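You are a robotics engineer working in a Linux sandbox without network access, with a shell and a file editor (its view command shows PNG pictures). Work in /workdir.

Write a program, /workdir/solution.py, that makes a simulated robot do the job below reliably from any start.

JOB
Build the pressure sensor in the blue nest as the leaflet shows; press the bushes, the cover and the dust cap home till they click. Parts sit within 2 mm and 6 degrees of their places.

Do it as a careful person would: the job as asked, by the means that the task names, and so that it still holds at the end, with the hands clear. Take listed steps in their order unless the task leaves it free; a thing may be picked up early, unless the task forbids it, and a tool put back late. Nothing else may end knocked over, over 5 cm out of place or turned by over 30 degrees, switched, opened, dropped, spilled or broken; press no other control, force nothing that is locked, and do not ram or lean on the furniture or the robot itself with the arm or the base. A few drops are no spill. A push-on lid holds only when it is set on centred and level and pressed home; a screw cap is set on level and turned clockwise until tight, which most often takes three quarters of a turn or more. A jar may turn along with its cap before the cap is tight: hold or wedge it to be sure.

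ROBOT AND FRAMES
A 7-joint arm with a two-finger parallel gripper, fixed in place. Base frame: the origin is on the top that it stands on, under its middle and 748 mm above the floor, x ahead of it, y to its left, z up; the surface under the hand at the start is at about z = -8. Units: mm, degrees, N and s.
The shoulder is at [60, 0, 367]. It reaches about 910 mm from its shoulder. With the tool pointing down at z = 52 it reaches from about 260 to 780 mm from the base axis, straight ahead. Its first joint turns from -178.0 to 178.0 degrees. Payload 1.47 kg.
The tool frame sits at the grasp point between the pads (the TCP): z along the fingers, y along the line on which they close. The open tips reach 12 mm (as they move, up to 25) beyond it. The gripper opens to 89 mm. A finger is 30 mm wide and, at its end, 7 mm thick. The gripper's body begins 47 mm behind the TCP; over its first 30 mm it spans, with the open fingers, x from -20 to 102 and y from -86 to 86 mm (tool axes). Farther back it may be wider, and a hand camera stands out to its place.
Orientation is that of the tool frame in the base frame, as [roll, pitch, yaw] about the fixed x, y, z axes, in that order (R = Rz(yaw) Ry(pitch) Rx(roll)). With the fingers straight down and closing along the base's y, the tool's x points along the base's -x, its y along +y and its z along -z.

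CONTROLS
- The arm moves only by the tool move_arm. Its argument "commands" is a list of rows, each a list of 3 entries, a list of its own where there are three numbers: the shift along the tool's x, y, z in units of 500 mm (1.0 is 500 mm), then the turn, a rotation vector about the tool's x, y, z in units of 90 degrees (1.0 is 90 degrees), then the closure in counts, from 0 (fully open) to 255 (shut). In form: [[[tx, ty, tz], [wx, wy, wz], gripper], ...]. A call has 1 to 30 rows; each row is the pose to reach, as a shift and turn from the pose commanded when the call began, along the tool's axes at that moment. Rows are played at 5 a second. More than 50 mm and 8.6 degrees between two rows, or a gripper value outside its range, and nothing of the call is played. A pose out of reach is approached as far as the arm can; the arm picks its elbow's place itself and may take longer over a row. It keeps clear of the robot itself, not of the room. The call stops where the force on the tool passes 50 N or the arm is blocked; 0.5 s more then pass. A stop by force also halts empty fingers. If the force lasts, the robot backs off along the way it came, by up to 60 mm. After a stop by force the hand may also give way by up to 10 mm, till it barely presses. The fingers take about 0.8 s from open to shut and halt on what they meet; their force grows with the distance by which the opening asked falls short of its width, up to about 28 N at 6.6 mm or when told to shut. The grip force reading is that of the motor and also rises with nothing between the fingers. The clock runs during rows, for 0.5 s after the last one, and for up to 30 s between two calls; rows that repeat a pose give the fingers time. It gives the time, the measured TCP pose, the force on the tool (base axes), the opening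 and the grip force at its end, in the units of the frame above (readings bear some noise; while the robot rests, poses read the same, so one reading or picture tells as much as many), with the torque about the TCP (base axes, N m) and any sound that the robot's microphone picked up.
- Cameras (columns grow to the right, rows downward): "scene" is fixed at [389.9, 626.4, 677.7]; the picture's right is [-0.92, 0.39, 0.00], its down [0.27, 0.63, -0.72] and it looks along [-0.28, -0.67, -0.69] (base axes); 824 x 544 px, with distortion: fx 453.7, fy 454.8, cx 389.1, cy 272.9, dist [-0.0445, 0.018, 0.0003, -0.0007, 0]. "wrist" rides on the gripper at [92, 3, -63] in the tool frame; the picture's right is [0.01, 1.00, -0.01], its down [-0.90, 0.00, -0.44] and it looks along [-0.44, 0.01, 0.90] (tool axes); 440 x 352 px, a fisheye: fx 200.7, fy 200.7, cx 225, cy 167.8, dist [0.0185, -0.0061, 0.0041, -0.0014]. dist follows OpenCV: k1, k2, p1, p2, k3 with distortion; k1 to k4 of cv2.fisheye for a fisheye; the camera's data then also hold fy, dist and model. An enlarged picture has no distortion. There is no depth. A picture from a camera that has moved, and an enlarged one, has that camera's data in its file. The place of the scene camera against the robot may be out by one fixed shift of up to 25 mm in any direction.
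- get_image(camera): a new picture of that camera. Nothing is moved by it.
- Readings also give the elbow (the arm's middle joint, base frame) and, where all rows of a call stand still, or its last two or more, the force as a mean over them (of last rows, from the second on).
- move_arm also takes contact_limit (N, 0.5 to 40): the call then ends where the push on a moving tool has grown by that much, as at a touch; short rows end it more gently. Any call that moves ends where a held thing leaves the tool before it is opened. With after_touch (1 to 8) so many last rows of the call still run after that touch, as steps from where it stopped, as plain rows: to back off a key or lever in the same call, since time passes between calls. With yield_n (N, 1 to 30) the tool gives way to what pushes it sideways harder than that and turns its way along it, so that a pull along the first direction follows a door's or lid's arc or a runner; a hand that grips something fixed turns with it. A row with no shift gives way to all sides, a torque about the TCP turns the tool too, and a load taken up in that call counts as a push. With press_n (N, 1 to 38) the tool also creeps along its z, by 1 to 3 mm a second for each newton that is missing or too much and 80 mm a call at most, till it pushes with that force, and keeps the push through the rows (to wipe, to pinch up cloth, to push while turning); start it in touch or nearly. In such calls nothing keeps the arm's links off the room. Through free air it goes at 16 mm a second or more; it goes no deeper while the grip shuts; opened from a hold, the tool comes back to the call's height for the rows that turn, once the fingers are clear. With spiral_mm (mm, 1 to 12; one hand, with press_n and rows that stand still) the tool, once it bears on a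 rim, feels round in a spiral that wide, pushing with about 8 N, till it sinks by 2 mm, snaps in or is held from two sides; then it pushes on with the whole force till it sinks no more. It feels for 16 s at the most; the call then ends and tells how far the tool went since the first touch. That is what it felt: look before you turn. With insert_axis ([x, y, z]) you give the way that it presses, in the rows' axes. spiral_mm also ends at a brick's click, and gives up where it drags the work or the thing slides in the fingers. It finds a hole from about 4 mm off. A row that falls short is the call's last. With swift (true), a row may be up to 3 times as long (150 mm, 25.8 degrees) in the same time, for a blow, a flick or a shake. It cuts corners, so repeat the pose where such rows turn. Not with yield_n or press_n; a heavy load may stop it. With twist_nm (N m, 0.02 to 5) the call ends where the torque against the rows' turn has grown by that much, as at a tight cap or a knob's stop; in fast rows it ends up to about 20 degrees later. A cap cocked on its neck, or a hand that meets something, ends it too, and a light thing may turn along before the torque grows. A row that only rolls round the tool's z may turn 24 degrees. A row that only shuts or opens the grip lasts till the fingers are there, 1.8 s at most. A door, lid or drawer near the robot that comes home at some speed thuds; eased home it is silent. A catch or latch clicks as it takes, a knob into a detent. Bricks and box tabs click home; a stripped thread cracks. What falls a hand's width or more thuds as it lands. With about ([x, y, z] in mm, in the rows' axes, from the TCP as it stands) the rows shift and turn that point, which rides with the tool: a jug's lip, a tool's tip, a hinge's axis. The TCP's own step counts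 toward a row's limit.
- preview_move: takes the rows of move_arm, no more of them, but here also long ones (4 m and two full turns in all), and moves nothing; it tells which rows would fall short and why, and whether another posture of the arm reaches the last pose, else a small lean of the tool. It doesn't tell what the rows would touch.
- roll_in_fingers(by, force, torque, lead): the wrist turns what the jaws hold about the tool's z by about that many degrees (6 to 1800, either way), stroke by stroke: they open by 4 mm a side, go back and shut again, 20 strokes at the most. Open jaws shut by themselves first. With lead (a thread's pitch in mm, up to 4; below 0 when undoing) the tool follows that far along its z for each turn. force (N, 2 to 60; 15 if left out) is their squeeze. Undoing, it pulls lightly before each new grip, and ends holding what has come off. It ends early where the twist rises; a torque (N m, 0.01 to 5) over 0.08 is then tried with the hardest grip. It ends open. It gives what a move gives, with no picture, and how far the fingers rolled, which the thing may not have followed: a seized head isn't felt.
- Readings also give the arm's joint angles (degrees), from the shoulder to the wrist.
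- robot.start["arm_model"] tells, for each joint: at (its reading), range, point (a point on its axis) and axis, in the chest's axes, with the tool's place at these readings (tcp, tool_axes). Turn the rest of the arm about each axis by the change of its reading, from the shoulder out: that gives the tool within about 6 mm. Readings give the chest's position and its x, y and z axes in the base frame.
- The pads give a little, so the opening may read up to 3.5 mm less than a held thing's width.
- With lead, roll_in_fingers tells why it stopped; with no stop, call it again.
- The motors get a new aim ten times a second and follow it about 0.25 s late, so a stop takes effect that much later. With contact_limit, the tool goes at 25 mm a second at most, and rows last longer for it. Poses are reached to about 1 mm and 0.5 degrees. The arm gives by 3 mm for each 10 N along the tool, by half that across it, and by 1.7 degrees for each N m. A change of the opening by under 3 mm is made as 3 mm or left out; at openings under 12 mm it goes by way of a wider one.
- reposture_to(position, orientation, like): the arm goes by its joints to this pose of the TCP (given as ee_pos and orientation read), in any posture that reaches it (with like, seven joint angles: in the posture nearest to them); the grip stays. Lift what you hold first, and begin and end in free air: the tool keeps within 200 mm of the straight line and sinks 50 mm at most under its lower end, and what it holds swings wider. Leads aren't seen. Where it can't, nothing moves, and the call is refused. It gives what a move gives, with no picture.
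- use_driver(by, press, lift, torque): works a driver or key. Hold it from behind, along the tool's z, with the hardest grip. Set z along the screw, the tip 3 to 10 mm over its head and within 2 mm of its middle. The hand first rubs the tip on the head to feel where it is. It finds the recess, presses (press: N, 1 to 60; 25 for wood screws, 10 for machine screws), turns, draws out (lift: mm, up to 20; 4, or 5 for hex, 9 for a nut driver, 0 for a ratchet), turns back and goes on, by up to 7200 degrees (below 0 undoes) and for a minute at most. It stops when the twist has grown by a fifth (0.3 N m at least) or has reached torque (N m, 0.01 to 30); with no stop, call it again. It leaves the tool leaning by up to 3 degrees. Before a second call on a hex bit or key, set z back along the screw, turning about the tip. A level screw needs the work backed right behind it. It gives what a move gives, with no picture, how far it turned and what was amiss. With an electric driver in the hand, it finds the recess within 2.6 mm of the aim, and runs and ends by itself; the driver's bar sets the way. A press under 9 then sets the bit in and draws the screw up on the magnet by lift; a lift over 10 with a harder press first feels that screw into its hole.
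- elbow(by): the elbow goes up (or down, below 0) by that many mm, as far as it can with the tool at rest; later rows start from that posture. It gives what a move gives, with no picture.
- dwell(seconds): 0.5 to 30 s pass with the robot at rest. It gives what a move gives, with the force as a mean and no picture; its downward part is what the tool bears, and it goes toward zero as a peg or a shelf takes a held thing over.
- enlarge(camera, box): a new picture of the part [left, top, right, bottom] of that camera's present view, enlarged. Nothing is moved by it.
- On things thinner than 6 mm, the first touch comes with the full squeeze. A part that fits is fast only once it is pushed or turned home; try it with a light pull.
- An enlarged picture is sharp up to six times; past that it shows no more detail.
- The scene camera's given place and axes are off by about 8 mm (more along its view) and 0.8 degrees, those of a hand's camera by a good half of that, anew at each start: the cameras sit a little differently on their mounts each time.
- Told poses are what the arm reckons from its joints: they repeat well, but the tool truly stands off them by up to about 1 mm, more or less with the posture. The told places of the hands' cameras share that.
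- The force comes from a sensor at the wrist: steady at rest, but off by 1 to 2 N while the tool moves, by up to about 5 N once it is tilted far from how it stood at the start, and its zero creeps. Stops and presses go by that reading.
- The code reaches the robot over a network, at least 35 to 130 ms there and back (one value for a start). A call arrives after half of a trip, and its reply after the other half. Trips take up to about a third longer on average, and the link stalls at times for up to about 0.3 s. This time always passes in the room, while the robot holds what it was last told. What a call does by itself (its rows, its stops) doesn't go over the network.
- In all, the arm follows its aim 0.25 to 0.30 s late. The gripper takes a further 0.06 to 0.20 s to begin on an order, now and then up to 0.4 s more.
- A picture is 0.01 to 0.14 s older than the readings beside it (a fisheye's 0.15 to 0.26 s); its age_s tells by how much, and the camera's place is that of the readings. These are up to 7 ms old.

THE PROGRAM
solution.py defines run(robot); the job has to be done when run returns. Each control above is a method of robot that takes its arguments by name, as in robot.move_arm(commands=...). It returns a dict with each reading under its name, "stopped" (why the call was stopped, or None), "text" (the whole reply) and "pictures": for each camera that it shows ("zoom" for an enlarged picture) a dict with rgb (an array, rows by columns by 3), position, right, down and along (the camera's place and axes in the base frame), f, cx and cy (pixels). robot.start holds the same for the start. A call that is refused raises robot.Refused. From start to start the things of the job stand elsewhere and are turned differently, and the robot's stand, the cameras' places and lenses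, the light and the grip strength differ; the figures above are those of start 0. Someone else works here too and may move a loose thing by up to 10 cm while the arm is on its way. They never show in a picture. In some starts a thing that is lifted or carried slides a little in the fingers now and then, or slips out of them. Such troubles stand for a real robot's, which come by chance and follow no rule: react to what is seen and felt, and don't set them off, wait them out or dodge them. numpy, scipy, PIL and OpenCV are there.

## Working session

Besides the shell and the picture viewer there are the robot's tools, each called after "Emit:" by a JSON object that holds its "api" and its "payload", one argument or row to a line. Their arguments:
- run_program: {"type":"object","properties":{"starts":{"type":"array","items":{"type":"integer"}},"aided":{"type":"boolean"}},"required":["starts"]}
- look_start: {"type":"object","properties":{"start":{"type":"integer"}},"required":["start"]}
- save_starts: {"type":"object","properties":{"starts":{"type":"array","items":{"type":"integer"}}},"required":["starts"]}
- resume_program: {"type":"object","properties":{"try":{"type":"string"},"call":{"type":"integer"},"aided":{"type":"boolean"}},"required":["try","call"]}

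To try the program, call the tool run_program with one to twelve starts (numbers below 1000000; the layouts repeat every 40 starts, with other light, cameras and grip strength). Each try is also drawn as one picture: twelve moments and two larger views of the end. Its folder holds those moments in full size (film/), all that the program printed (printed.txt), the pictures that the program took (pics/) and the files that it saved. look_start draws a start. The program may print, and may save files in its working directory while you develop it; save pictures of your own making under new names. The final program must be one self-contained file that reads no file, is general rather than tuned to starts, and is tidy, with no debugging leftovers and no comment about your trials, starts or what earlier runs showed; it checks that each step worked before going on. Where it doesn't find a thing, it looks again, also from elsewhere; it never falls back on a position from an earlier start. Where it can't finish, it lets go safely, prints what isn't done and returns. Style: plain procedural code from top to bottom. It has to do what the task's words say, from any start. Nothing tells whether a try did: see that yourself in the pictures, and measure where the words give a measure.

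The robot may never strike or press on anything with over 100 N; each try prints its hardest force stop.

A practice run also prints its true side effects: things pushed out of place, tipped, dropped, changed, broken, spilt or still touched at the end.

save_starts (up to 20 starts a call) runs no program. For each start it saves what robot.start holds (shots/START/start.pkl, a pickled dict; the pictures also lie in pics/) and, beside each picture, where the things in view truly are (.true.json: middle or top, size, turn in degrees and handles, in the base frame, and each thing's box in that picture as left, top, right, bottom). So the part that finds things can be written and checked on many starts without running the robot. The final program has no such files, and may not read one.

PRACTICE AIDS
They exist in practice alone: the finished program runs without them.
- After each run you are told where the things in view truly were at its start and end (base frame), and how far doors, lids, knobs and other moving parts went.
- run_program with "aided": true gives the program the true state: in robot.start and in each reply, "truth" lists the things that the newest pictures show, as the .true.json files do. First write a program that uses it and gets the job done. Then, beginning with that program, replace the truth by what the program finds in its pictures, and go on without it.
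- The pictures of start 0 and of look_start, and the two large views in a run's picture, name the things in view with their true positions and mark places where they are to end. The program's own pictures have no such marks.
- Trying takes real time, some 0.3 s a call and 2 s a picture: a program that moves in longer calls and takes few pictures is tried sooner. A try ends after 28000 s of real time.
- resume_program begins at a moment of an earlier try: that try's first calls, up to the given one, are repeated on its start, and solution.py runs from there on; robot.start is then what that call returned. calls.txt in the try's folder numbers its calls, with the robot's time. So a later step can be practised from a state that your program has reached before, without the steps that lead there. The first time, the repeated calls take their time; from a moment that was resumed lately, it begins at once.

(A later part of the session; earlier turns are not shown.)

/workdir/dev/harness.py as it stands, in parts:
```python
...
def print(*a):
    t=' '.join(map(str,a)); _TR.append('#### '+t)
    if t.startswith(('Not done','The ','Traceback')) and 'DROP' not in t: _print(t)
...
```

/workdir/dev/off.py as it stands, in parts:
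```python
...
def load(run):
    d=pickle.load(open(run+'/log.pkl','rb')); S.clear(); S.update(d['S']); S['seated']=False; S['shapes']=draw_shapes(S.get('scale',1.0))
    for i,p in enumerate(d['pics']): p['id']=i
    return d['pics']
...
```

```bash
cd /workdir && for r in 367 391; do n=$(grep -n "Not done STEP" runs/067_start$r/trace.txt | cut -d: -f1); sed -n "$((n-13)),$((n+6))p" runs/067_start$r/trace.txt | cut -c1-230; echo; done
```

```text
229 427.4 mov [395.6, 290.7, 49.4] [177.3, -41.4, 32.6] F[0.0, 2.3, 1.0] w27.2 g0.2 j[78, 50, -28, 151, 3, -52, 31] {'contact_limit': 4}  
230 429.2 mov [398.8, 291.9, 46.4] [177.3, -41.4, 32.6] F[0.0, 2.3, 0.7] w27.2 g0.1 j[77, 51, -28, 150, 3, -52, 31] {'contact_limit': 3}  
####   at grip [0.0, 2.3, 0.7] 0.27 slant 42
####   overlap 1.18
231 430.6 mov [398.8, 291.8, 46.4] [177.3, -41.4, 32.6] F[0.3, 2.3, 1.0] w14.8 g28.4 j[77, 51, -28, 150, 3, -52, 31]   
232 431.3 mov [398.8, 291.9, 46.4] [177.3, -41.4, 32.6] F[0.0, 2.1, 0.9] w14.8 g27.6 j[77, 51, -28, 150, 3, -52, 31]   
####   grip 16.2 14.8 [ 0.2  0.5 -0.2]
233 432.7 mov [398.6, 292.4, 56.8] [177.3, -41.4, 32.6] F[0.4, 2.3, 0.4] w14.8 g28.6 j[78, 48, -28, 151, 2, -51, 31]   
234 434.2 mov [374.2, 278.7, 87.5] [177.3, -41.4, 32.6] F[0.2, 2.4, 0.8] w14.8 g28.4 j[83, 41, -32, 159, 4, -51, 30]   
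####    REFUSED reposture_to it found no way there; nothing moved [375. 279. 380.] [ 43. -35.  -1. 157. -29.  20.  35.]
####    REFUSED reposture_to it found no way there; nothing moved [375. 279. 380.] [ 43. -35.  -1. 157. -29.  20.  35.]
####    REFUSED reposture_to it found no way there; nothing moved [375. 279. 380.] [ 43. -35.  -1. 157. -29.  20.  35.]
####    REFUSED reposture_to it found no way there; nothing moved [375. 279. 380.] [ 43. -35.  -1. 157. -29.  20.  35.]
#### Not done STEP bush 2 call 234
235 437.6 mov [374.8, 279.8, 71.0] [177.3, -41.4, 32.6] F[-0.3, 2.6, 1.6] w14.8 g28.6 j[81, 45, -30, 157, 4, -53, 31] {'contact_limit': 4} stopped in row 6: the force on the tool changed by as much as was asked; the commanded pose
236 438.7 mov [374.8, 279.7, 70.9] [177.3, -41.4, 32.6] F[0.2, 2.4, 0.9] w23.1 g0.1 j[81, 45, -30, 157, 4, -53, 31]   
237 440.1 mov [374.7, 279.3, 81.3] [177.3, -41.4, 32.6] F[0.5, 2.4, 0.7] w23.1 g0.0 j[82, 42, -30, 158, 4, -52, 30]   
238 441.4 mov [374.5, 279.5, 123.0] [177.3, -41.4, 32.6] F[0.4, 2.4, 0.5] w23.1 g0.0 j[86, 30, -35, 162, 5, -45, 24]   
239 444.3 rep [375.3, 278.9, 260.2] [177.3, -41.3, 32.3] F[0.3, 2.6, 0.9] w23.1 g0.1 j[32, -15, 1, 154, -97, 3, 98]   
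240 446.0 mov [374.9, 279.4, 259.9] [177.3, -41.3, 32.3] F[0.1, 2.4, 0.5] w88.8 g0.1 j[32, -15, 1, 154, -97, 3, 98]   

####    REFUSED reposture_to it found no way there; nothing moved [321. 246. 150.] [ 43.  -3.  -2. 159. -58.  14.  91.]
####    REFUSED reposture_to it found no way there; nothing moved [321. 246. 230.] [ 48. -21.  -1. 160. -30.  29.  66.]
####    REFUSED reposture_to it found no way there; nothing moved [321. 246. 380.] [ 52. -35.  -1. 145. -17.  57.  53.]
####    REFUSED reposture_to it found no way there; nothing moved [395. 110.  82.] [ 38.  17. -18. 166.  -2. -22.  15.]
####    REFUSED reposture_to it found no way there; nothing moved [395. 110. 100.] [ 43.  12. -23. 167.  -1. -18.  13.]
####    REFUSED reposture_to it found no way there; nothing moved [321. 246. 150.] [ 43.  -3.  -2. 159. -58.  14.  91.]
####    REFUSED reposture_to it found no way there; nothing moved [321. 246. 230.] [ 48. -21.  -1. 160. -30.  29.  66.]
####    REFUSED reposture_to it found no way there; nothing moved [321. 246. 380.] [ 52. -35.  -1. 145. -17.  57.  53.]
####    REFUSED reposture_to it found no way there; nothing moved [394. 108.  82.] [ 24.  13.  -4. 151. -65.  20. 134.]
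####    REFUSED reposture_to it found no way there; nothing moved [394. 108. 100.] [ 24.   9.  -3. 153. -59.  22. 128.]
####    REFUSED reposture_to it found no way there; nothing moved [321. 246. 150.] [ 43.  -3.  -2. 159. -58.  14.  91.]
####    REFUSED reposture_to it found no way there; nothing moved [321. 246. 230.] [ 48. -21.  -1. 160. -30.  29.  66.]
####    REFUSED reposture_to it found no way there; nothing moved [321. 246. 380.] [ 52. -35.  -1. 145. -17.  57.  53.]
#### Not done STEP block call 358
359 722.8 mov [320.6, 246.4, 59.1] [-180.0, -20.3, 5.7] F[-1.0, -1.0, 0.4] w10.9 g27.5 j[41, 30, 25, 150, 72, -30, -17] {'contact_limit': 4} stopped in row 13: the force on the tool changed by as much as was asked; the commanded p
360 724.0 mov [320.7, 246.3, 59.1] [179.9, -20.3, 5.7] F[-0.7, -1.0, -0.7] w17.5 g0.1 j[41, 30, 25, 150, 72, -30, -17]   
361 725.4 mov [321.0, 245.9, 68.8] [-180.0, -20.3, 5.7] F[-0.4, -1.1, -0.8] w17.5 g0.1 j[42, 28, 24, 150, 77, -29, -21]   
362 726.8 mov [320.8, 246.6, 110.9] [-180.0, -20.3, 5.7] F[-0.5, -1.0, -0.6] w17.5 g0.1 j[41, 20, 26, 146, 101, -27, -45]   
363 730.0 rep [320.9, 245.9, 260.4] [-180.0, -20.3, 5.6] F[-0.8, -1.0, -0.5] w17.5 g0.0 j[47, -26, 1, 158, -24, 35, 61]   
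364 731.6 mov [320.9, 246.1, 260.3] [179.9, -20.3, 5.6] F[-0.7, -1.0, -0.4] w88.8 g0.0 j[47, -26, 1, 158, -24, 35, 61]   
```

```bash
cd /workdir && grep "^22[0-9] \|REFUSED" runs/067_start367/trace.txt | tail -14 | head -10 | cut -c1-150; grep "^35[0-8] " runs/067_start391/trace.txt | cut -c1-150; grep -A4 "^358 " runs/067_start391/trace.txt | cut -c1-170; echo; for r in runs/059* runs/06[237]*; do awk '/== STEP/{p=1} p&&/REFUSED/{n++} END{printf "%d ",n}' $r/trace.txt; done; python3 - <<'E'
import pickle
d=pickle.load(open('/workdir/runs/067_start391/ck_block.pkl','rb')); print(d['arm']['range'])
E
```

```text
220 403.7 mov [396.6, 275.6, 125.2] [-180.0, 15.0, 70.3] F[0.8, -1.6, -0.2] w60.5 g0.0 j[43, 22, -1, 123, -9, 48, -21]   
222 411.5 mov [396.6, 275.7, 125.3] [-180.0, 15.0, 70.3] F[0.7, -1.3, -0.3] w27.2 g0.0 j[43, 22, -1, 123, -9, 48, -21]   
223 413.4 rep [396.6, 275.6, 379.6] [179.9, 15.1, 70.3] F[0.9, -1.2, -0.1] w27.2 g0.0 j[42, 3, 1, 103, -7, 87, -26]   
224 415.4 rep [367.5, 274.6, 379.7] [177.5, -42.6, 32.9] F[0.3, 2.5, 0.9] w27.2 g0.0 j[42, -38, 1, 159, -27, 19, 33]   
225 417.8 rep [368.4, 274.3, 83.4] [177.5, -42.4, 32.8] F[0.2, 2.4, 1.0] w27.2 g0.1 j[82, 43, -30, 160, 4, -55, 30]   
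226 418.5 mov [368.1, 274.8, 83.3] [177.5, -42.3, 32.8] F[0.2, 2.3, 1.1] w27.2 g0.1 j[82, 43, -30, 160, 5, -54, 30]   
228 424.3 mov [368.2, 276.0, 84.7] [177.3, -41.4, 32.6] F[0.0, 2.3, 0.5] w27.2 g0.2 j[83, 41, -31, 160, 5, -52, 30]   
229 427.4 mov [395.6, 290.7, 49.4] [177.3, -41.4, 32.6] F[0.0, 2.3, 1.0] w27.2 g0.2 j[78, 50, -28, 151, 3, -52, 31] {'contact_limit': 4}  
####    REFUSED reposture_to it found no way there; nothing moved [375. 279. 380.] [ 43. -35.  -1. 157. -29.  20.  35.]
####    REFUSED reposture_to it found no way there; nothing moved [375. 279. 380.] [ 43. -35.  -1. 157. -29.  20.  35.]
350 699.9 mov [374.0, 278.6, 91.3] [-179.9, -20.3, 74.1] F[-0.4, 0.0, -0.9] w21.4 g0.1 j[36, 19, 10, 143, 79, 7, -107]   
351 703.1 mov [378.0, 294.5, 46.9] [-179.9, -20.3, 74.1] F[0.1, -0.3, -0.9] w21.4 g0.0 j[36, 30, 12, 133, 97, 4, -126] {'contact_limit': 4}  
352 704.9 mov [378.9, 295.3, 42.9] [-179.9, -20.3, 74.1] F[0.2, -0.3, -1.1] w21.4 g0.0 j[36, 31, 12, 133, 99, 4, -127] {'contact_limit': 3}  
353 706.3 mov [378.9, 295.3, 42.9] [-179.9, -20.3, 74.2] F[0.2, -0.2, -0.8] w10.9 g28.0 j[36, 31, 12, 133, 99, 4, -127]   
354 707.1 mov [378.9, 295.3, 42.9] [-179.9, -20.3, 74.2] F[0.1, -0.2, -0.9] w10.9 g28.4 j[36, 31, 12, 133, 99, 4, -127]   
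355 708.5 mov [378.7, 296.2, 53.5] [-180.0, -20.3, 74.2] F[0.3, -0.1, -1.3] w10.9 g27.9 j[36, 28, 12, 134, 94, 4, -122]   
356 710.0 mov [374.9, 281.5, 91.9] [-179.9, -20.3, 74.1] F[0.4, 0.0, -1.1] w10.9 g27.6 j[36, 19, 10, 142, 78, 6, -106]   
357 711.1 rep [374.8, 281.6, 99.7] [-179.9, -20.3, 74.1] F[-0.2, -0.1, -1.1] w10.9 g27.5 j[37, 17, 9, 143, 74, 7, -102]   
358 717.0 rep [321.9, 242.9, 103.1] [-177.9, -20.2, 6.0] F[0.2, -6.6, 0.5] w10.9 g27.6 j[39, 19, 27, 151, 87, -24, -32]   
358 717.0 rep [321.9, 242.9, 103.1] [-177.9, -20.2, 6.0] F[0.2, -6.6, 0.5] w10.9 g27.6 j[39, 19, 27, 151, 87, -24, -32]   
####    REFUSED reposture_to it found no way there; nothing moved [321. 246.  92.] [ 44.  12.  -5. 151. -92.  10. 124.]
####    REFUSED reposture_to it found no way there; nothing moved [321. 246. 150.] [ 43.  -3.  -2. 159. -58.  14.  91.]
####    REFUSED reposture_to it found no way there; nothing moved [321. 246. 230.] [ 48. -21.  -1. 160. -30.  29.  66.]
####    REFUSED reposture_to it found no way there; nothing moved [321. 246. 380.] [ 52. -35.  -1. 145. -17.  57.  53.]

0 0 0 0 0 0 0 0 0 2 0 0 0 0 0 0 0 0 0 0 0 0 0 0 0 0 0 0 0 1 3 0 3 5 4 7 6 7 7 31 7 24 [[-175.0, 175.0], [-116.0, 118.0], [-175.0, 175.0], [-3.0, 181.0], [-175.0, 175.0], [-95.0, 178.0], [-175.0, 175.0]]
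```

```bash
cd /workdir && ls && wc -l src/* && cat src/p2_motion.py
```

```text
__pycache__
dev
fin.sh
mk.sh
pics
rm.sh
rs.sh
runs
shots
sk.sh
solution.py
src
st.sh
start0
tr.sh
view
  325 src/p1_geometry.py
  160 src/p2_motion.py
  215 src/p3_vision.py
  131 src/p4_survey.py
  292 src/p5_find.py
  573 src/p6_hand.py
 1696 total
# ---------------------------------------------------------------- the arm

def forward(joints):
    """The tool's pose at these joint angles, and a point on and the direction of each axis."""
    arm = S["arm"]
    pose = frame(S["reply"]["chest position"])
    points, axes = [], []
    for axis, point, angle in zip(arm["axis"], arm["point"], np.subtract(joints, arm["at"])):
        points.append(moved(pose, point))
        axes.append(pose[:3, :3] @ axis)
        link = frame(turn=np.multiply(axis, angle))
        link[:3, 3] = point - link[:3, :3] @ point
        pose = pose @ link
    tool = frame(arm["tcp"])
    tool[:3, :3] = np.transpose(arm["tool_axes"])
    return pose @ tool, np.array(points), np.array(axes)


def posture(pose):
    """Joint angles with the elbow up that reach the pose with some room to spare, or None."""
    flange = moved(pose, (0, 0, -247)) - SHOULDER - UP * 367
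    if not 150 < norm(flange) < 724:
        return None
    side = bearing(flange)
    joints = np.array([side, 20, 0, 125, 0, 35, wrapped(side - bearing(pose[:3, 1]) - 90)])
    low, high = np.transpose(S["arm"]["range"]) + [[2], [-2]]
    # The elbow stays bent, and the upper arm keeps off the mast.
    low[3], high[0] = 33, 105
    ease = np.array([1, 1, 0.25, 1, 1, 1, 1])
    for _ in range(30):
        tool, points, axes = forward(joints)
        error = np.r_[pose[:3, 3] - tool[:3, 3], 200 * np.radians(turn_of(pose @ inv(tool)))]
        if norm(error) < 0.3:
            return joints if abs(joints[2]) < 45 else None
        jacobian = np.vstack([np.cross(axes, tool[:3, 3] - points).T, 200 * axes.T]) * ease
        change = np.degrees(ease * (jacobian.T @ np.linalg.solve(jacobian @ jacobian.T + 25 * np.eye(6), error)))
        joints = np.clip(joints + change * min(1, 20 / abs(change).max()), low, high)
    return None


def note(reply):
    S["reply"] = reply
    S["tool"] = frame(reply["ee_pos"], Rotation.from_euler("xyz", reply["orientation"], degrees=True)
                      .as_rotvec(degrees=True))
    S["width"] = reply["gripper_width"]
    S["seated"] = S["seated"] or any(word in str(reply.get("heard")) for word in ("snap", "click"))


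def play(poses, **guards):
    """Plays poses as rows and keeps track of the commanded pose.  True if nothing stopped them."""
    rows = []
    for pose in poses:
        step = inv(S["aim"]) @ pose
        rows.append([(step[:3, 3] / 500).tolist(), (turn_of(step) / 90).tolist(), S["closure"]])
    begin = S["aim"][:3, 3]
    if "press_n" in guards:
        guards["insert_axis"] = (-S["aim"][2, :3]).tolist()
    note(S["robot"].move_arm(commands=rows, **guards))
    stopped = S["reply"]["stopped"]
    S["aim"] = poses[-1].copy()
    if stopped and "row's line" in stopped:
        line = S["aim"][:3, 3] - begin
        S["aim"][:3, 3] = begin + line * ((S["tool"][:3, 3] - begin) @ line) / max(line @ line, 1e-9)
    elif stopped:
        S["aim"] = S["tool"].copy()
    elif "press_n" in guards:
        S["aim"][2, 3] = S["tool"][2, 3] - GIVE_UP * guards["press_n"]
    return not stopped


def glide(goal, step=20.0, **guards):
    """Moves the tool along a straight line, by step mm a row."""
    begin = S["aim"]
    way = inv(begin) @ goal
    count = int(max(norm(way[:3, 3]) / step, norm(turn_of(way)) / 6)) + 1
    poses = [begin @ frame(way[:3, 3] * i / count, turn_of(way) * i / count) for i in range(1, count + 1)]
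    return all(play(poses[i:i + 29] + [poses[i:i + 29][-1]], **guards) for i in range(0, count, 29))


def open_to(width):
    closure = int(np.clip(round((WIDE - width) / 0.3485), 0, 255))
    if closure != S["closure"]:
        S["closure"] = closure
        play([S["aim"]] * 2)


def surroundings(*but):
    """Everything known to stand about, as pairs of shape and pose."""
    return [(S["shapes"][kind_of(name)], pose) for name, pose in S["at"].items() if name not in but]


def kind_of(name):
    return name.split()[0]


def moving_points():
    """The hand and what it holds, in the tool frame."""
    points = hand_points(S["width"])[::3]
    if S["held"]:
        points = np.vstack([points, moved(S["grasp"], S["shapes"][kind_of(S["held"])]["corners"])])
    return points


def room_at(pose, points):
    """The free room round points that ride with the tool."""
    points = moved(pose, points)
    return min(clearance(points, surroundings()), points[:, 2].min() - S["table"] - 12)


def swing_is_free(begin, end, points):
    """Whether the arm gets from one posture to the other with room all the way."""
    count = int(abs(end - begin).max() / 2.5) + 2
    poses = [forward(joints)[0] for joints in np.linspace(begin, end, count)]
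    need = min(14, room_at(poses[0], points) - 1, room_at(poses[-1], points) - 1)
    return all(room_at(pose, points) >= need for pose in poses[1:-1])


def swing(goal, joints):
    try:
        note(S["robot"].reposture_to(
            position=goal[:3, 3].tolist(), like=joints.tolist(),
            orientation=Rotation.from_matrix(goal[:3, :3]).as_euler("xyz", degrees=True).tolist()))
    except S["robot"].Refused:
        return False
    arrived = not S["reply"]["stopped"] and norm(S["tool"][:3, 3] - goal[:3, 3]) < 5
    S["aim"] = (goal if arrived else S["tool"]).copy()
    return arrived


def aloft(pose, height):
    """A pose within reach at that height, as straight over the given one as can be, with its posture."""
    point = pose[:3, 3]
    for margin in range(0, 300, 25):
        above = pose.copy()
        above[:3, 3] = polar(np.clip(radius_of(point), 120 + margin, 850 - margin), bearing(point - SHOULDER),
                             max(point[2], height))
        joints = posture(above)
        if joints is not None:
            return above, joints
    side = bearing(point - SHOULDER)
    above = tool_frame(polar(400, side, max(point[2], height)), side)
    return above, posture(above)


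def travel(goal):
    """Takes the hand through free air to the goal, no higher than it has to.  True if it got there."""
    joints = posture(goal)
    if joints is None:
        return False
    points = moving_points()
    for height in (0, 100, 150, 230, 380):
        stops = [aloft(pose, height) for pose in (S["aim"], goal) if pose[2, 3] < height - 5] + [(goal, joints)]
        postures = [np.array(S["reply"]["joint angles"])] + [stop[1] for stop in stops]
        if all(swing_is_free(a, b, points) for a, b in zip(postures, postures[1:])):
            arrived = all(swing(*stop) for stop in stops)
            if arrived or S["reply"]["stopped"]:
                return arrived
    return False
```

```bash
cd /workdir && cat src/p6_hand.py
```

```text
# ---------------------------------------------------------------- planning

def seats_of(name, heading=None):
    """The poses in which a part is home; a round one is turned as the heading says, or every way."""
    parent, place = STEPS[name][:2]
    seat = S["at"][parent] @ frame(np.multiply(place, S["scale"]))
    period = PERIODS[kind_of(name)]
    if not period and heading is not None:
        return [seat @ spin(heading - bearing(seat[:3, 0]))]
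    return [seat @ spin(turn) for turn in range(0, 360, period or 15)]


def nearest_seat(name, pose):
    return min(seats_of(name, bearing(pose[:3, 0])), key=lambda seat: norm(turn_of(inv(seat) @ pose)))


def misfit(name):
    """A part's seat, and the part's pose in that seat as it is seen from here."""
    pose = S["at"][name]
    seat = nearest_seat(name, pose)
    return seat, inv(see_seat(name, seat) if norm((seat - pose)[:2, 3]) < 8 else seat) @ pose


def awkwardness(tool, opening, things):
    """What it costs to bring the open hand down to this pose, or infinity where it cannot be done."""
    points = moved(raised(tool, 2), hand_points(opening))
    if points[:, 2].min() < S["table"] + 0.3:
        return np.inf
    room = clearance(points, things, 6)
    if room < 0.8 or clearance(points, [(shape_of("leaflet"), S["at"]["leaflet"])]) < 15:
        return np.inf
    beside = clearance(np.vstack([points, points + 9 * UP]), [(shape_of("robot"), S["at"]["robot"])], 15)
    if beside < 2.5 or posture(tool) is None or posture(backed(tool, LIFT)) is None:
        return np.inf
    tried = sum(norm((tool - other)[:3, 3]) < 13 and norm(turn_of(inv(other) @ tool)) < 20 for other in S["tried"])
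    twist = abs(wrapped(bearing(tool[:3, 1]) + 90 - bearing(tool[:3, 3] - SHOULDER)))
    return twist / 45 + 4 / room + (15 - beside) / 3 + 20 * (beside < 6) + 4 * tried


def slant(tool):
    """What it costs that the fingers do not point straight down."""
    return 20 * (1 + tool[2, 2])


def fingertips_on(spot, tilt, opening):
    """The tool's pose with the fingertips on a spot: flat, or tilted onto their corners."""
    return spot @ frame(turn=(0, tilt, 0)) @ frame((14 * np.sign(tilt), 0, -fingertip(opening)))


def grips_on(name, tilts):
    """Yields the ways in which the fingers can close on a part: cost, the tool's pose, and the width there."""
    for rank, (spot, depth, width, headings) in enumerate(GRIPS[kind_of(name)]):
        spot, depth, width = (np.multiply(value, S["scale"]) for value in (spot, depth, width))
        for heading, tilt in itertools.product(headings, tilts):
            axes = S["at"][name] @ tool_frame(spot, heading, tilt)
            if abs(axes[2, 1]) > 0.72 or axes[2, 2] > -0.4:
                continue
            # Tilted fingers best take the part near their lower corner, and less deep if that corner needs the room.
            for share, shallow in itertools.product((1, 0.5, 0), (0, 0.5, 1)) if tilt else [(0, 0)]:
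                corner, less = share * np.clip(30 * axes[2, 0], -12, 12), shallow * (depth - 1.75)
                tool = axes @ frame((corner, 0, depth - less - fingertip(width)))
                yield slant(tool) + 3 * shallow + rank // 2 + rank / 10, tool, width


def holds_on(name, grips):
    """The handiest of these grips that can be made: cost, the part's pose in the tool, width and opening."""
    holds, things, others = [], surroundings(), surroundings(name)
    for cost, tool, width in sorted(grips, key=lambda grip: grip[0]):
        if cost == np.inf or len(holds) > 120:
            break
        closing = moved(tool, hand_points(width + 2))
        if clearance(closing, [(shape_of(name), S["at"][name])]) <= 0 or clearance(closing + UP, others, 1) <= 0:
            continue
        for gap in (11, 6):
            opening = max(width + gap, 12.5)
            total = cost + awkwardness(tool, opening, things) + 10 / gap
            if total < np.inf:
                holds.append((total, inv(tool) @ S["at"][name], width, opening))
                break
    return sorted(holds, key=lambda hold: hold[0])


def best_seat(name, grasp, width):
    """The cost and pose of the seat that is handiest for a part held like this."""
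    let_go = max(STEPS[name][3], 0) * S["scale"]
    things = surroundings(name, "ring")
    return min(((awkwardness(raised(seat @ inv(grasp), let_go), max(width + 6, 12.5), things), seat)
                for seat in seats_of(name)), key=lambda option: option[0])


def free_spots(name, point):
    """Places on the bench with room for a part and the fingers, the nearest to the point first."""
    spots = [moved(S["at"]["nest"], (x, y, 0)) for x in range(-360, 481, 30) for y in range(-210, 211, 30)]
    spots = [np.r_[spot[:2], S["table"]] for spot in spots if 330 < radius_of(spot) < 580 and abs(bearing(spot)) < 80]
    reach = 0.5 * shape_of(name)["size"] + 35
    disc = np.vstack([circle(0, 0, radius, 1) for radius in np.arange(reach, 0, -9)])
    things = surroundings(name)
    spots = [spot for spot in spots if clearance(spot + disc, things, 6) > 5]
    return sorted(spots, key=lambda spot: norm(spot - point))[:12:2]


def fall(name, grasp, attitude):
    """How far over the bench a part held like this, in that attitude, still is when the hand reaches the bench."""
    up = (attitude @ inv(grasp))[2]
    hand = (np.reshape(hand_boxes(20), (-1, 3, 2)) * up[:3, None]).min(2).sum(1).min() + up[3]
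    return max(moved(attitude, shape_of(name)["corners"])[:, 2].min() - hand, 0)


def release(name, grasp, angle):
    """The cost and the attitude in which a part held like this is best let go, to settle gently at that lean."""
    options, slack = [(np.inf, None)], 27 if angle else SLACKS[kind_of(name)]
    for share, side in itertools.product(np.linspace(0, 1, 4), (1, -1)):
        attitude = frame(turn=side * (angle + share * slack) * grasp[1, :3])
        height = fall(name, grasp, attitude)
        if height < 7:
            options.append((slant(attitude @ inv(grasp)) + 1.5 * height + 6 * share ** 2, attitude))
    return min(options, key=lambda option: option[0])


def places_for(name, grasp, opening, angle, spots):
    """Yields the poses on these spots in which a part held like this can be let go, to settle at that lean."""
    things, (cost, attitude) = surroundings(name), release(name, grasp, angle)
    for spot, turn in itertools.product(spots, (0, 30, -30, 60, -60, 90, -90, 135, -135, 180)) if cost < np.inf else ():
        handy = spin(turn + bearing(spot - SHOULDER) - bearing(middle_of("nest") - SHOULDER)) @ S["at"]["nest"]
        place = resting(kind_of(name), handy @ attitude, spot, S["table"] + fall(name, grasp, attitude))
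        if awkwardness(place @ inv(grasp), opening, things) < 4.6:
            yield place


def ways_down(name, angles):
    """Yields ways to set a part down on the bench at one of these leans, the handiest first: a hold and a place."""
    for angle in angles:
        spots = free_spots(name, middle_of(name))
        grips = [(cost + release(name, inv(tool) @ S["at"][name], angle)[0], tool, width)
                 for cost, tool, width in grips_on(name, range(-180, 180, 10))]
        for hold in holds_on(name, grips)[:20]:
            for place in places_for(name, hold[1], hold[3], angle, spots):
                yield hold, place


def leans_of(name):
    return (0,) + LEANS[kind_of(name)]


def way_on(name):
    """A hold that takes a part straight home, with no place; else a hold and a place that right it; else None."""
    leaning = lean(S["at"][name])
    for tilts in ((0,), (10, -10, 20, -20)) if leaning < 30 else ():
        holds = holds_on(name, grips_on(name, tilts))
        options = [(hold[0] + best_seat(name, *hold[1:3])[0], hold) for hold in holds[:24]]
        cost, hold = min(options + [(np.inf, None)], key=lambda option: option[0])
        if cost < 20:
            return hold, None
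    return next(ways_down(name, [angle for angle in leans_of(name) if angle < leaning - 25]), None)


def plan_for(name):
    """The way on for a part, or else a hold and a place from which there is one; None if it cannot be gripped."""
    # A fit that sinks a little into what the part lies on would leave no room for the fingertips.
    sunk = level_at(middle_of(name)) + 0.3 - corners_of(name)[:, 2].min()
    pose = S["at"][name] = raised(S["at"][name], sunk * (0 < sunk < 3))
    plan = way_on(name)
    if plan:
        return plan
    plans = list(itertools.islice(ways_down(name, [angle for angle in leans_of(name) if angle < lean(pose) + 40]), 40))
    for plan in plans + plans[:1]:
        S["at"][name] = plan[1]
        if way_on(name):
            break
    S["at"][name] = pose
    return plan


def way_out(name):
    """A pose of the shut fingers on top of a part, and a shift that takes it away from what hems it in; or None."""
    things, middle, corners = surroundings(name), middle_of(name), corners_of(name)
    core = middle + 0.9 * (corners - middle) + 1.5 * UP
    form, pose = min(things, key=lambda thing: clearance(core, [thing]))
    shifts = [shift for step in circle(0, 0, 3, 0) for shift in itertools.takewhile(
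        lambda shift: clearance(core + shift, things, 1) > 0, np.outer(range(1, 13), step)) if norm(shift) > 8]
    shifts.sort(key=lambda shift: -norm(middle + shift - moved(pose, form["middle"])))
    bodies = moved(S["at"][name], [centre for centre, _ in shape_of(name)["balls"]])
    top = max((surface_behind(body, body + 500 * UP) for body in bodies), key=lambda point: point[2])
    tools = [fingertips_on(tool_frame(top, heading), tilt, 0) for heading in ROUND for tilt in (20, -20, 40, -40)]
    costs = [awkwardness(raised(tool, -4), 0, things) + slant(tool) for tool in tools]
    tools = [tools[i] for i in np.argsort(costs)[:20] if costs[i] < np.inf]
    for shift, tool in itertools.product(shifts[:80:2], tools):
        points = moved(raised(tool, -2), hand_points(0))
        if all(clearance(points + share * shift, things, 1) > 0.5 for share in (1, 0.75, 0.5, 0.25)):
            return tool, shift
    return None


# ---------------------------------------------------------------- handling

def gripping():
    return S["width"] > 0.8 and S["reply"]["gripper_force"] > 0.8


def holding():
    """Whether the part is still between the fingers; if not, it is noted as lying under them."""
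    if S["held"] and (abs(S["width"] - S["grip width"]) > 2 or "left the tool" in str(S["reply"]["stopped"])):
        play([S["aim"]] * 4)
    if S["held"] and not gripping():
        name, pose = S["held"], S["tool"] @ S["grasp"]
        below = surface_behind(pose[:3, 3], pose[:3, 3] + 500 * UP)
        print("LOST", name, S["width"], pose[:3, 3].round())  # DEV
        S["at"][name], S["held"] = resting(kind_of(name), pose, below, below[2]), None
        glide(raised(S["aim"], 30), 5)
        open_to(60)
    return bool(S["held"])


def pick(name, hold):
    """Grips a part and lifts it.  True if the fingers got hold of it."""
    _, grasp, width, opening = hold
    S["tried"].append(S["at"][name] @ inv(grasp))
    open_to(opening)
    if not travel(backed(S["tried"][-1], LIFT)):
        return False
    play([S["aim"]])
    if not sight(name):
        return False
    tool = S["at"][name] @ inv(grasp)
    if norm(turn_of(inv(S["aim"]) @ tool)) > 15:
        return False
    glide(backed(tool, LIFT))
    if glide(backed(tool, 5), 4, contact_limit=4):
        if not glide(tool, 1.2, contact_limit=3) and width > 27:
            glide(raised(S["aim"], 0.8))
    print("  at grip", S["reply"]["ft_force"], (S["tool"] - tool)[2, 3].round(2), "slant", round(180 - lean(tool)))  # DEV
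    # A rubber ring that is squashed flat creeps out, and fingers that shut from wide apart dip toward the bench.
    shut = width - 7.5 if name in RUBBER else width - 9 if width > 27 else 0
    # Pads that snap shut on the very edge of a part would drive it into what it lies on.
    overlap = -clearance(moved(backed(S["tool"], 1.2), hand_points(width - 1.5)), [(shape_of(name), S["at"][name])])
    print("  overlap", round(overlap, 2))  # DEV
    if (inv(S["tool"]) @ tool)[2, 3] < 3 and (shut or overlap > 0):
        open_to(shut)
        play([S["aim"]])
        print("  grip", round(width, 1), S["width"], (inv(tool) @ S["tool"])[:3, 3].round(1))  # DEV
        soft = name in RUBBER and S["reply"]["gripper_force"] < 8
        if gripping() and (soft or S["width"] > width - 3.8) and S["width"] < width + 1.2:
            S.update({"held": name, "grasp": inv(S["tool"]) @ S["at"].pop(name), "grip width": width})
            S["grasp"][1, 3] = grasp[1, 3]
        else:
            open_to(opening)
    if not S["held"] or glide(raised(S["aim"], 11), 4):
        glide(raised(backed(tool, LIFT - 11), 11), 12)
    return bool(S["held"])


def let_go():
    """Opens the fingers a little and draws them up and away."""
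    name, width = S["held"], max(S["grip width"], S["width"])
    S["at"][name], S["held"] = S["tool"] @ S["grasp"], None
    if name == "gasket":
        # The inner finger is close to the board's sensing cell, and must not take the board along as it rises.
        open_to(width + 5)
        glide(S["aim"] @ frame((0, -2 * np.sign(S["grasp"][1, 3]), 0)))
    else:
        open_to(width + 6.5)
    glide(raised(S["aim"], 10), 4)
    glide(raised(S["aim"], LIFT - 10))


def squashed():
    return S["held"] in RUBBER and S["width"] < S["grip width"] - 2


def held_shape():
    """The shape of the held part; a rubber ring is as narrow as the fingers have made it."""
    if not squashed():
        return shape_of(S["held"])
    squash = np.diag([1, (S["width"] + 0.6) / S["grip width"], 1, 1])
    return joined([(shape_of(S["held"]), inv(S["grasp"]) @ squash @ S["grasp"])])


def see_held():
    """Fits the held part's pose in the tool to a picture, also where it has slid or swung.  True if it fits."""
    form = held_shape()
    picture = snap(moved(S["tool"] @ S["grasp"], form["middle"]), 0.6 * form["size"] + 8)
    tool = picture["hand"][1]
    pinch = tool @ frame((0, 0, fingertip(S["width"]) - 4))

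    def shifted(pose, by):
        return pinch @ frame(by[:3], by[3:]) @ inv(pinch) @ pose

    def fitted(pose, spread, reaches):
        view = (picture, form, functools.partial(shifted, pose), [picture["hand"]])
        return shifted(pose, adjust([view], spread, reaches))

    def best_near(pose, spread):
        fits = [fitted(shifted(pose, (x, y, 0, 0, 0, 0)), spread, (4, 3, 2))
                for x in (-1.2, 0, 1.2) for y in (-0.8, 0, 0.8)]
        return max(fits + [fitted(pose, spread, (14, 10, 6, 4, 3, 2))], key=lambda fit: evidence(picture, form, fit))

    before = tool @ S["grasp"]
    pose = best_near(before, (1, 0.5, 0.3, 0.5, 1, 1))
    guesses = [shifted(before, (0, 0, z, 0, turn, 0)) for z in range(-9, 13, 3) for turn in range(-25, 26, 5)]
    slide = inv(pinch) @ match(picture, form, guesses, 16, (2, 2, 2, 2, 2, 2))[1] @ inv(before) @ pinch
    slid = best_near(shifted(before, (slide[0, 3], 0, slide[2, 3], 0, turn_of(slide)[1], 0)), (1, 0.5, 1, 0.5, 1.5, 1))
    picture["both"] = [(fit, evidence(picture, form, fit)) for fit in (pose, slid)]  # DEV
    if evidence(picture, form, slid) > 1.15 * evidence(picture, form, pose) and not squashed():
        pose = slid
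    share = likeness(picture, form, pose)
    change = inv(pinch) @ pose @ inv(before) @ pinch  # DEV
    print("  held", picture["id"], np.r_[change[:3, 3], turn_of(change)].round(2), round(share, 2))  # DEV
    mark(picture, S["held"], pose)  # DEV
    if share > 0.45:
        S["grasp"] = inv(tool) @ pose
    return share > 0.45


def see_seat(name, seat):
    """The seat as it is seen from here, next to the held part, by a fit of all that it belongs to."""
    names = S["done"] if STEPS[name][0] in ("housing", "board") else STEPS[name][:1]
    pose = S["at"][names[0]]
    form = joined([(shape_of(other), inv(pose) @ S["at"][other]) for other in names])
    others = neighbours(*names) + [(shape_of(name), S["tool"] @ S["grasp"])] * bool(S["held"])
    picture = snap(moved(seat, (0, 0, STEPS[name][2])), 0.5 * shape_of(name)["size"] + 32)
    seen = fit_upright(picture, form, pose, pose[2, 3], others)
    share = likeness(picture, form, seen, others)
    print("  seat", picture["id"], (S["tool"][:3, :3].T @ (seen - pose)[:3, 3]).round(2), turn_of(seen @ inv(pose))[2].round(2), round(share, 2))  # DEV
    mark(picture, names[0], seen)  # DEV
    return seen @ inv(pose) @ seat if share > 0.3 else seat


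def insert(name):
    """Sets the held part into its seat and lets go.  True if it went in."""
    entry, lowest, enough = np.multiply(STEPS[name][2:], S["scale"])
    if squashed():
        # It cannot enter, but it springs back round and drops on as the fingers open.
        lowest, enough = entry + 1, entry + 3
    # Soft parts would be dragged by a search, and fingers on the block's ends would wedge in the housing.
    feeling = name not in STANDS and not (name == "block" and S["grip width"] > 15)
    _, seat = best_seat(name, S["grasp"], S["grip width"])
    if not travel(raised(seat @ inv(S["grasp"]), entry + 28)) or not holding():
        return False
    seen = see_held()
    if lean(seat @ inv(S["grasp"]) @ inv(S["aim"])) > 12 or best_seat(name, S["grasp"], S["grip width"])[0] == np.inf:
        return False
    glide(raised(seat @ inv(S["grasp"]), entry + 28))
    glide(raised(seat @ inv(S["grasp"]), entry + 4), 5, contact_limit=4)
    for x, y in ((0, 0), (0, 0), (1, 0), (-1, 0), (0, 1), (0, -1)):
        if not holding():
            return False
        seen = see_held() or seen
        tool = see_seat(name, seat) @ inv(S["grasp"]) @ frame((x, y, 0))
        # A part that cannot be made out in the fingers is gripped anew a few times before it is fitted by feel.
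        if norm(turn_of(inv(S["aim"]) @ tool)) > 12 or not seen and len(S["tried"]) < 4:
            break
        glide(raised(tool, entry + 2), contact_limit=4)
        glide(raised(tool, lowest), 1.2, contact_limit=3)
        off = inv(tool) @ S["tool"]  # DEV
        print("  down", (x, y), off[:3, 3].round(2), turn_of(off).round(1), S["reply"]["ft_force"])  # DEV
        if holding() and enough < S["tool"][2, 3] - tool[2, 3] < entry + 3 and feeling:
            play([S["aim"]] * 3, press_n=6, spiral_mm=2.5)
            off = inv(tool) @ S["tool"]  # DEV
            print("  spiral", off[:3, 3].round(2), turn_of(off).round(1), S["reply"]["ft_force"])  # DEV
        if not holding():
            return False
        if S["tool"][2, 3] - tool[2, 3] < enough:
            let_go()
            S["at"][name] = seat
            return True
        glide(raised(S["aim"], max(entry + 4 + tool[2, 3] - S["aim"][2, 3], 4)), 3)
        S["aim"] = S["tool"].copy()
    glide(raised(S["aim"], 24))
    return False


def set_down(place):
    """Sets the held part down on the bench: at this place, or else wherever it can be done."""
    for _ in range(4):
        if not holding():
            return
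        if place is not None:
            S["tried"].append(place @ inv(S["grasp"]))
            if travel(raised(S["tried"][-1], LIFT)) and holding():
                see_held()
                tool = place @ inv(S["grasp"])
                if glide(raised(tool, 30), contact_limit=4) and glide(raised(tool, 6), 4, contact_limit=4):
                    glide(raised(tool, -8), 1.2, contact_limit=3)
                if holding():
                    let_go()
                    search_anew(place[:3, 3])
        if holding():
            name, grasp, spots = S["held"], S["grasp"], free_spots(S["held"], S["tool"][:3, 3])
            place = next((place for angle in leans_of(name)
                          for place in places_for(name, grasp, S["grip width"] + 6, angle, spots)), None)


def drag_clear(name):
    """Draws a part that cannot be gripped where it lies toward the open, under the fingertips."""
    tool, shift = way_out(name) or (None, None)
    print("  drag", shift)  # DEV
    open_to(0)
    if tool is not None and travel(raised(tool, LIFT)):
        S["tried"].append(tool)
        if glide(raised(tool, 12), 4, contact_limit=4) and not glide(raised(tool, -6), 1.2, contact_limit=3):
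            glide(raised(S["aim"], -1.2))
            glide(frame(shift) @ S["aim"], 3, contact_limit=15)
        glide(raised(S["aim"], LIFT), 6)


def square_up(name):
    """Nudges the gasket square over its seat between the fingers, across and lengthwise, without squeezing it."""
    seat = seats_of(name)[0]
    for width, headings in ((50.3 * S["scale"], (90, -90)), (64.3 * S["scale"], (0, 180))):
        tool = min((seat @ tool_frame(UP * (2 + fingertip(width)), heading) for heading in headings),
                   key=lambda tool: awkwardness(tool, width, surroundings(name)))
        open_to(width + 20)
        if not travel(raised(tool, 30)):
            return
        play([S["aim"]])
        if glide(see_seat(name, seat) @ inv(seat) @ tool, 2, contact_limit=3):
            for gap in (16, 12, 8, 4, 0, 8):
                open_to(width + gap)
                print("  square", round(width, 1), S["width"], S["reply"]["gripper_force"], S["reply"]["ft_force"])  # DEV
        glide(raised(S["aim"], 30), 8)
    S["at"][name] = seat


def push(floor, most, clicking):
    """Pushes down, harder and harder, till there is a click or the tool bears firmly at the floor height."""
    outward = moved(spin(bearing(S["aim"][:3, 3] - SHOULDER)), (1, 0, 0))
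    start, force = S["aim"].copy(), 0.0
    origin = S["tool"]  # DEV
    for _ in range(50):
        firm = 14 + 10 * max(S["tool"][2, 3] - floor + 0.3, 0)
        if force > most - 2.5 or (S["seated"] if clicking else force > firm):
            break
        start[2, 3] = S["aim"][2, 3] - GIVE_UP * 3
        play([frame(-GIVE_OUT * (force + 3) * outward) @ start] * 3)
        force = S["reply"]["ft_force"][2]
        print("  press", round(S["tool"][2, 3] - floor, 2), (inv(origin) @ S["tool"])[:2, 3].round(1), S["reply"]["ft_force"], S["seated"], S["width"])  # DEV
        if "limit" in str(S["reply"]["stopped"]):
            break
    if not clicking:
        S["seated"] = abs(S["tool"][2, 3] - floor + 0.5) < 1.5
    glide(raised(S["tool"], 0.6), 2)
    if S["reply"]["ft_force"][2] > 2:
        glide(raised(S["aim"], GIVE_UP * S["reply"]["ft_force"][2]), 2)
    print("  ease", round(S["tool"][2, 3] - floor, 2), (inv(origin) @ S["tool"])[:2, 3].round(1), S["reply"]["ft_force"], S["width"])  # DEV


def stiffness(tool):
    """What it costs that the arm is folded so tightly that it would not cushion the end of a click."""
    joints = posture(tool)
    return 0 if joints is None else 2 * max(joints[3] - 168, 0)


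def press(name):
    """Presses a part that has entered its seat down with the fingertips."""
    seat, pose, clicking = seats_of(name)[0], S["at"][name], kind_of(name) in CLICKING
    top = moved(inv(seat) @ pose, shape_of(name)["corners"])[:, 2].max()
    tipping = bearing(pose[:3, 2] if lean(pose) > 5 else seat[:3, 3] - SHOULDER)
    # On a cocked gasket the fingers go toward the high end, and close to the wall on the high side.
    bias = np.clip(12 * (inv(seat) @ pose)[:3, 2], -1, 1) * (1, -12, 0) * (name == "gasket")
    for height, opening, headings, most in PUSHES[kind_of(name)]:
        height, opening = height * S["scale"], opening * S["scale"]
        if top < height - 3:
            continue
        tools = [fingertips_on(seat @ tool_frame(UP * height + bias, heading), tilt, opening)
                 for heading in headings for tilt in (0, 12, -12, 20, -20)]
        if name == "seal" and opening:
            # A ring can tip between two fingers, but not toward one of them.
            tools = [tool for tool in tools if abs(wrapped(bearing(tool[:3, 1]) - tipping, 180)) < 16]
        tool = min(tools, key=lambda tool: awkwardness(tool, opening, surroundings(name)) + 20 * slant(tool)
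                   + clicking * stiffness(tool))
        clear = max(top, STEPS[name][2] * S["scale"] * bool(opening)) - height + 3
        S["tried"].append(tool)
        open_to(opening)
        if not travel(raised(tool, clear + 17)):
            return
        if glide(raised(tool, clear), 4, contact_limit=4):
            if opening:
                tool = see_seat(name, seat) @ inv(seat) @ tool
                glide(raised(tool, clear - 1))
            glide(raised(tool, -3), 1.2, contact_limit=3)
        push(tool[2, 3], most, clicking)
        open_to(opening and opening + 5)
        glide(raised(S["aim"], 12), 4)
        glide(raised(tool, clear + 20))
    S["at"][name] = seat


# ---------------------------------------------------------------- the job

def assemble(name):
    """Does one step of the leaflet, looking after each move at what came of it.  True once the part is home."""
    kind, pressed, squared = kind_of(name), 0, False
    S.update(seated=False, tried=[])
    for _ in range(30):
        if S["held"] or not locate(name):
            return False
        seat, off = misfit(name)
        aside, above, askew = norm(off[:2, 3]), off[2, 3], norm(turn_of(off))
        print(name, "misfit", np.round((aside, above, askew), 1), "t", S["reply"]["t"])  # DEV
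        home = aside < 2 and -2 < above < 1.4 and askew < 4
        sure = S["seated"] or pressed > 1 or not pressed and kind not in CLICKING
        if home and sure or S["seated"] and kind in CLICKING and max(aside, above) < 3:
            if kind in CLICKING and not S["seated"]:
                print("The " + name + " looks home and bore the full push, but no click was heard.")
            S["at"][name] = seat @ raised(levelled(off), -above)
            return True
        # A gasket with one long side right down cannot pass the wall on its other side.
        level = askew < 25 and (kind != "gasket" or abs(turn_of(off)[1]) < 10.5)
        squared = kind == "gasket" and not squared and level and aside < 9 and (aside > 1 or askew > 7)
        if squared:
            square_up(name)
            continue
        if level and aside < 3 and above < STEPS[name][2] + 2 and pressed < 2:
            press(name)
            pressed += 1
            continue
        hold, place = plan_for(name) or (None, None)
        point, pressed = middle_of(name), 0
        if hold is None:
            drag_clear(name)
        if hold is None or not pick(name, hold):
            search_anew(point)
            continue
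        S["seated"] = False
        if holding() and (place is not None or not insert(name)):
            set_down(place)
    return False


def build():
    """Does the job.  Gives what kept it from being finished, or None."""
    if not find_nest():
        return "the nest was not found"
    if not find_leaflet():
        return "the leaflet was not found"
    if not calibrate() and not calibrate():
        return "the nest could not be measured"
    search_bench(STEPS)
    find_tray()
    print("FOUND", [name for name in STEPS if name not in S["at"]], S["reply"]["t"])  # DEV
    # The parts inside come up once more before the cover hides them, in case a later step has disturbed them.
    names = list(STEPS)
    closing = names.index("cover")
    for name in names[:closing] + ["block", "board", "ring"] + names[closing:]:
        S["done"] = [other for other in S["done"] if other != name]
        if not assemble(name):
            return "the " + name + " could not be fitted"
        S["done"].append(name)
    return None


def withdraw():
    """Lowers whatever is still held onto what is under it, lets go, and takes the hand up and clear."""
    if S["held"]:
        glide(raised(S["aim"], S["table"] - S["aim"][2, 3]), 4, contact_limit=4)
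        let_go()
    travel(aloft(S["aim"], 260)[0])
    open_to(WIDE)


def run(robot):
    begin(robot)
    try:
        trouble = build()
    except Exception as error:
        print(_tb.format_exc())  # DEV
        trouble = "the work was broken off by " + repr(error)
    withdraw()
    if trouble:
        left = [name for name in STEPS if name not in S["done"]]
        print("Not done: %s. Still to be fitted: %s." % (trouble, ", ".join(left)))
    else:
        print("The sensor is built.")
```

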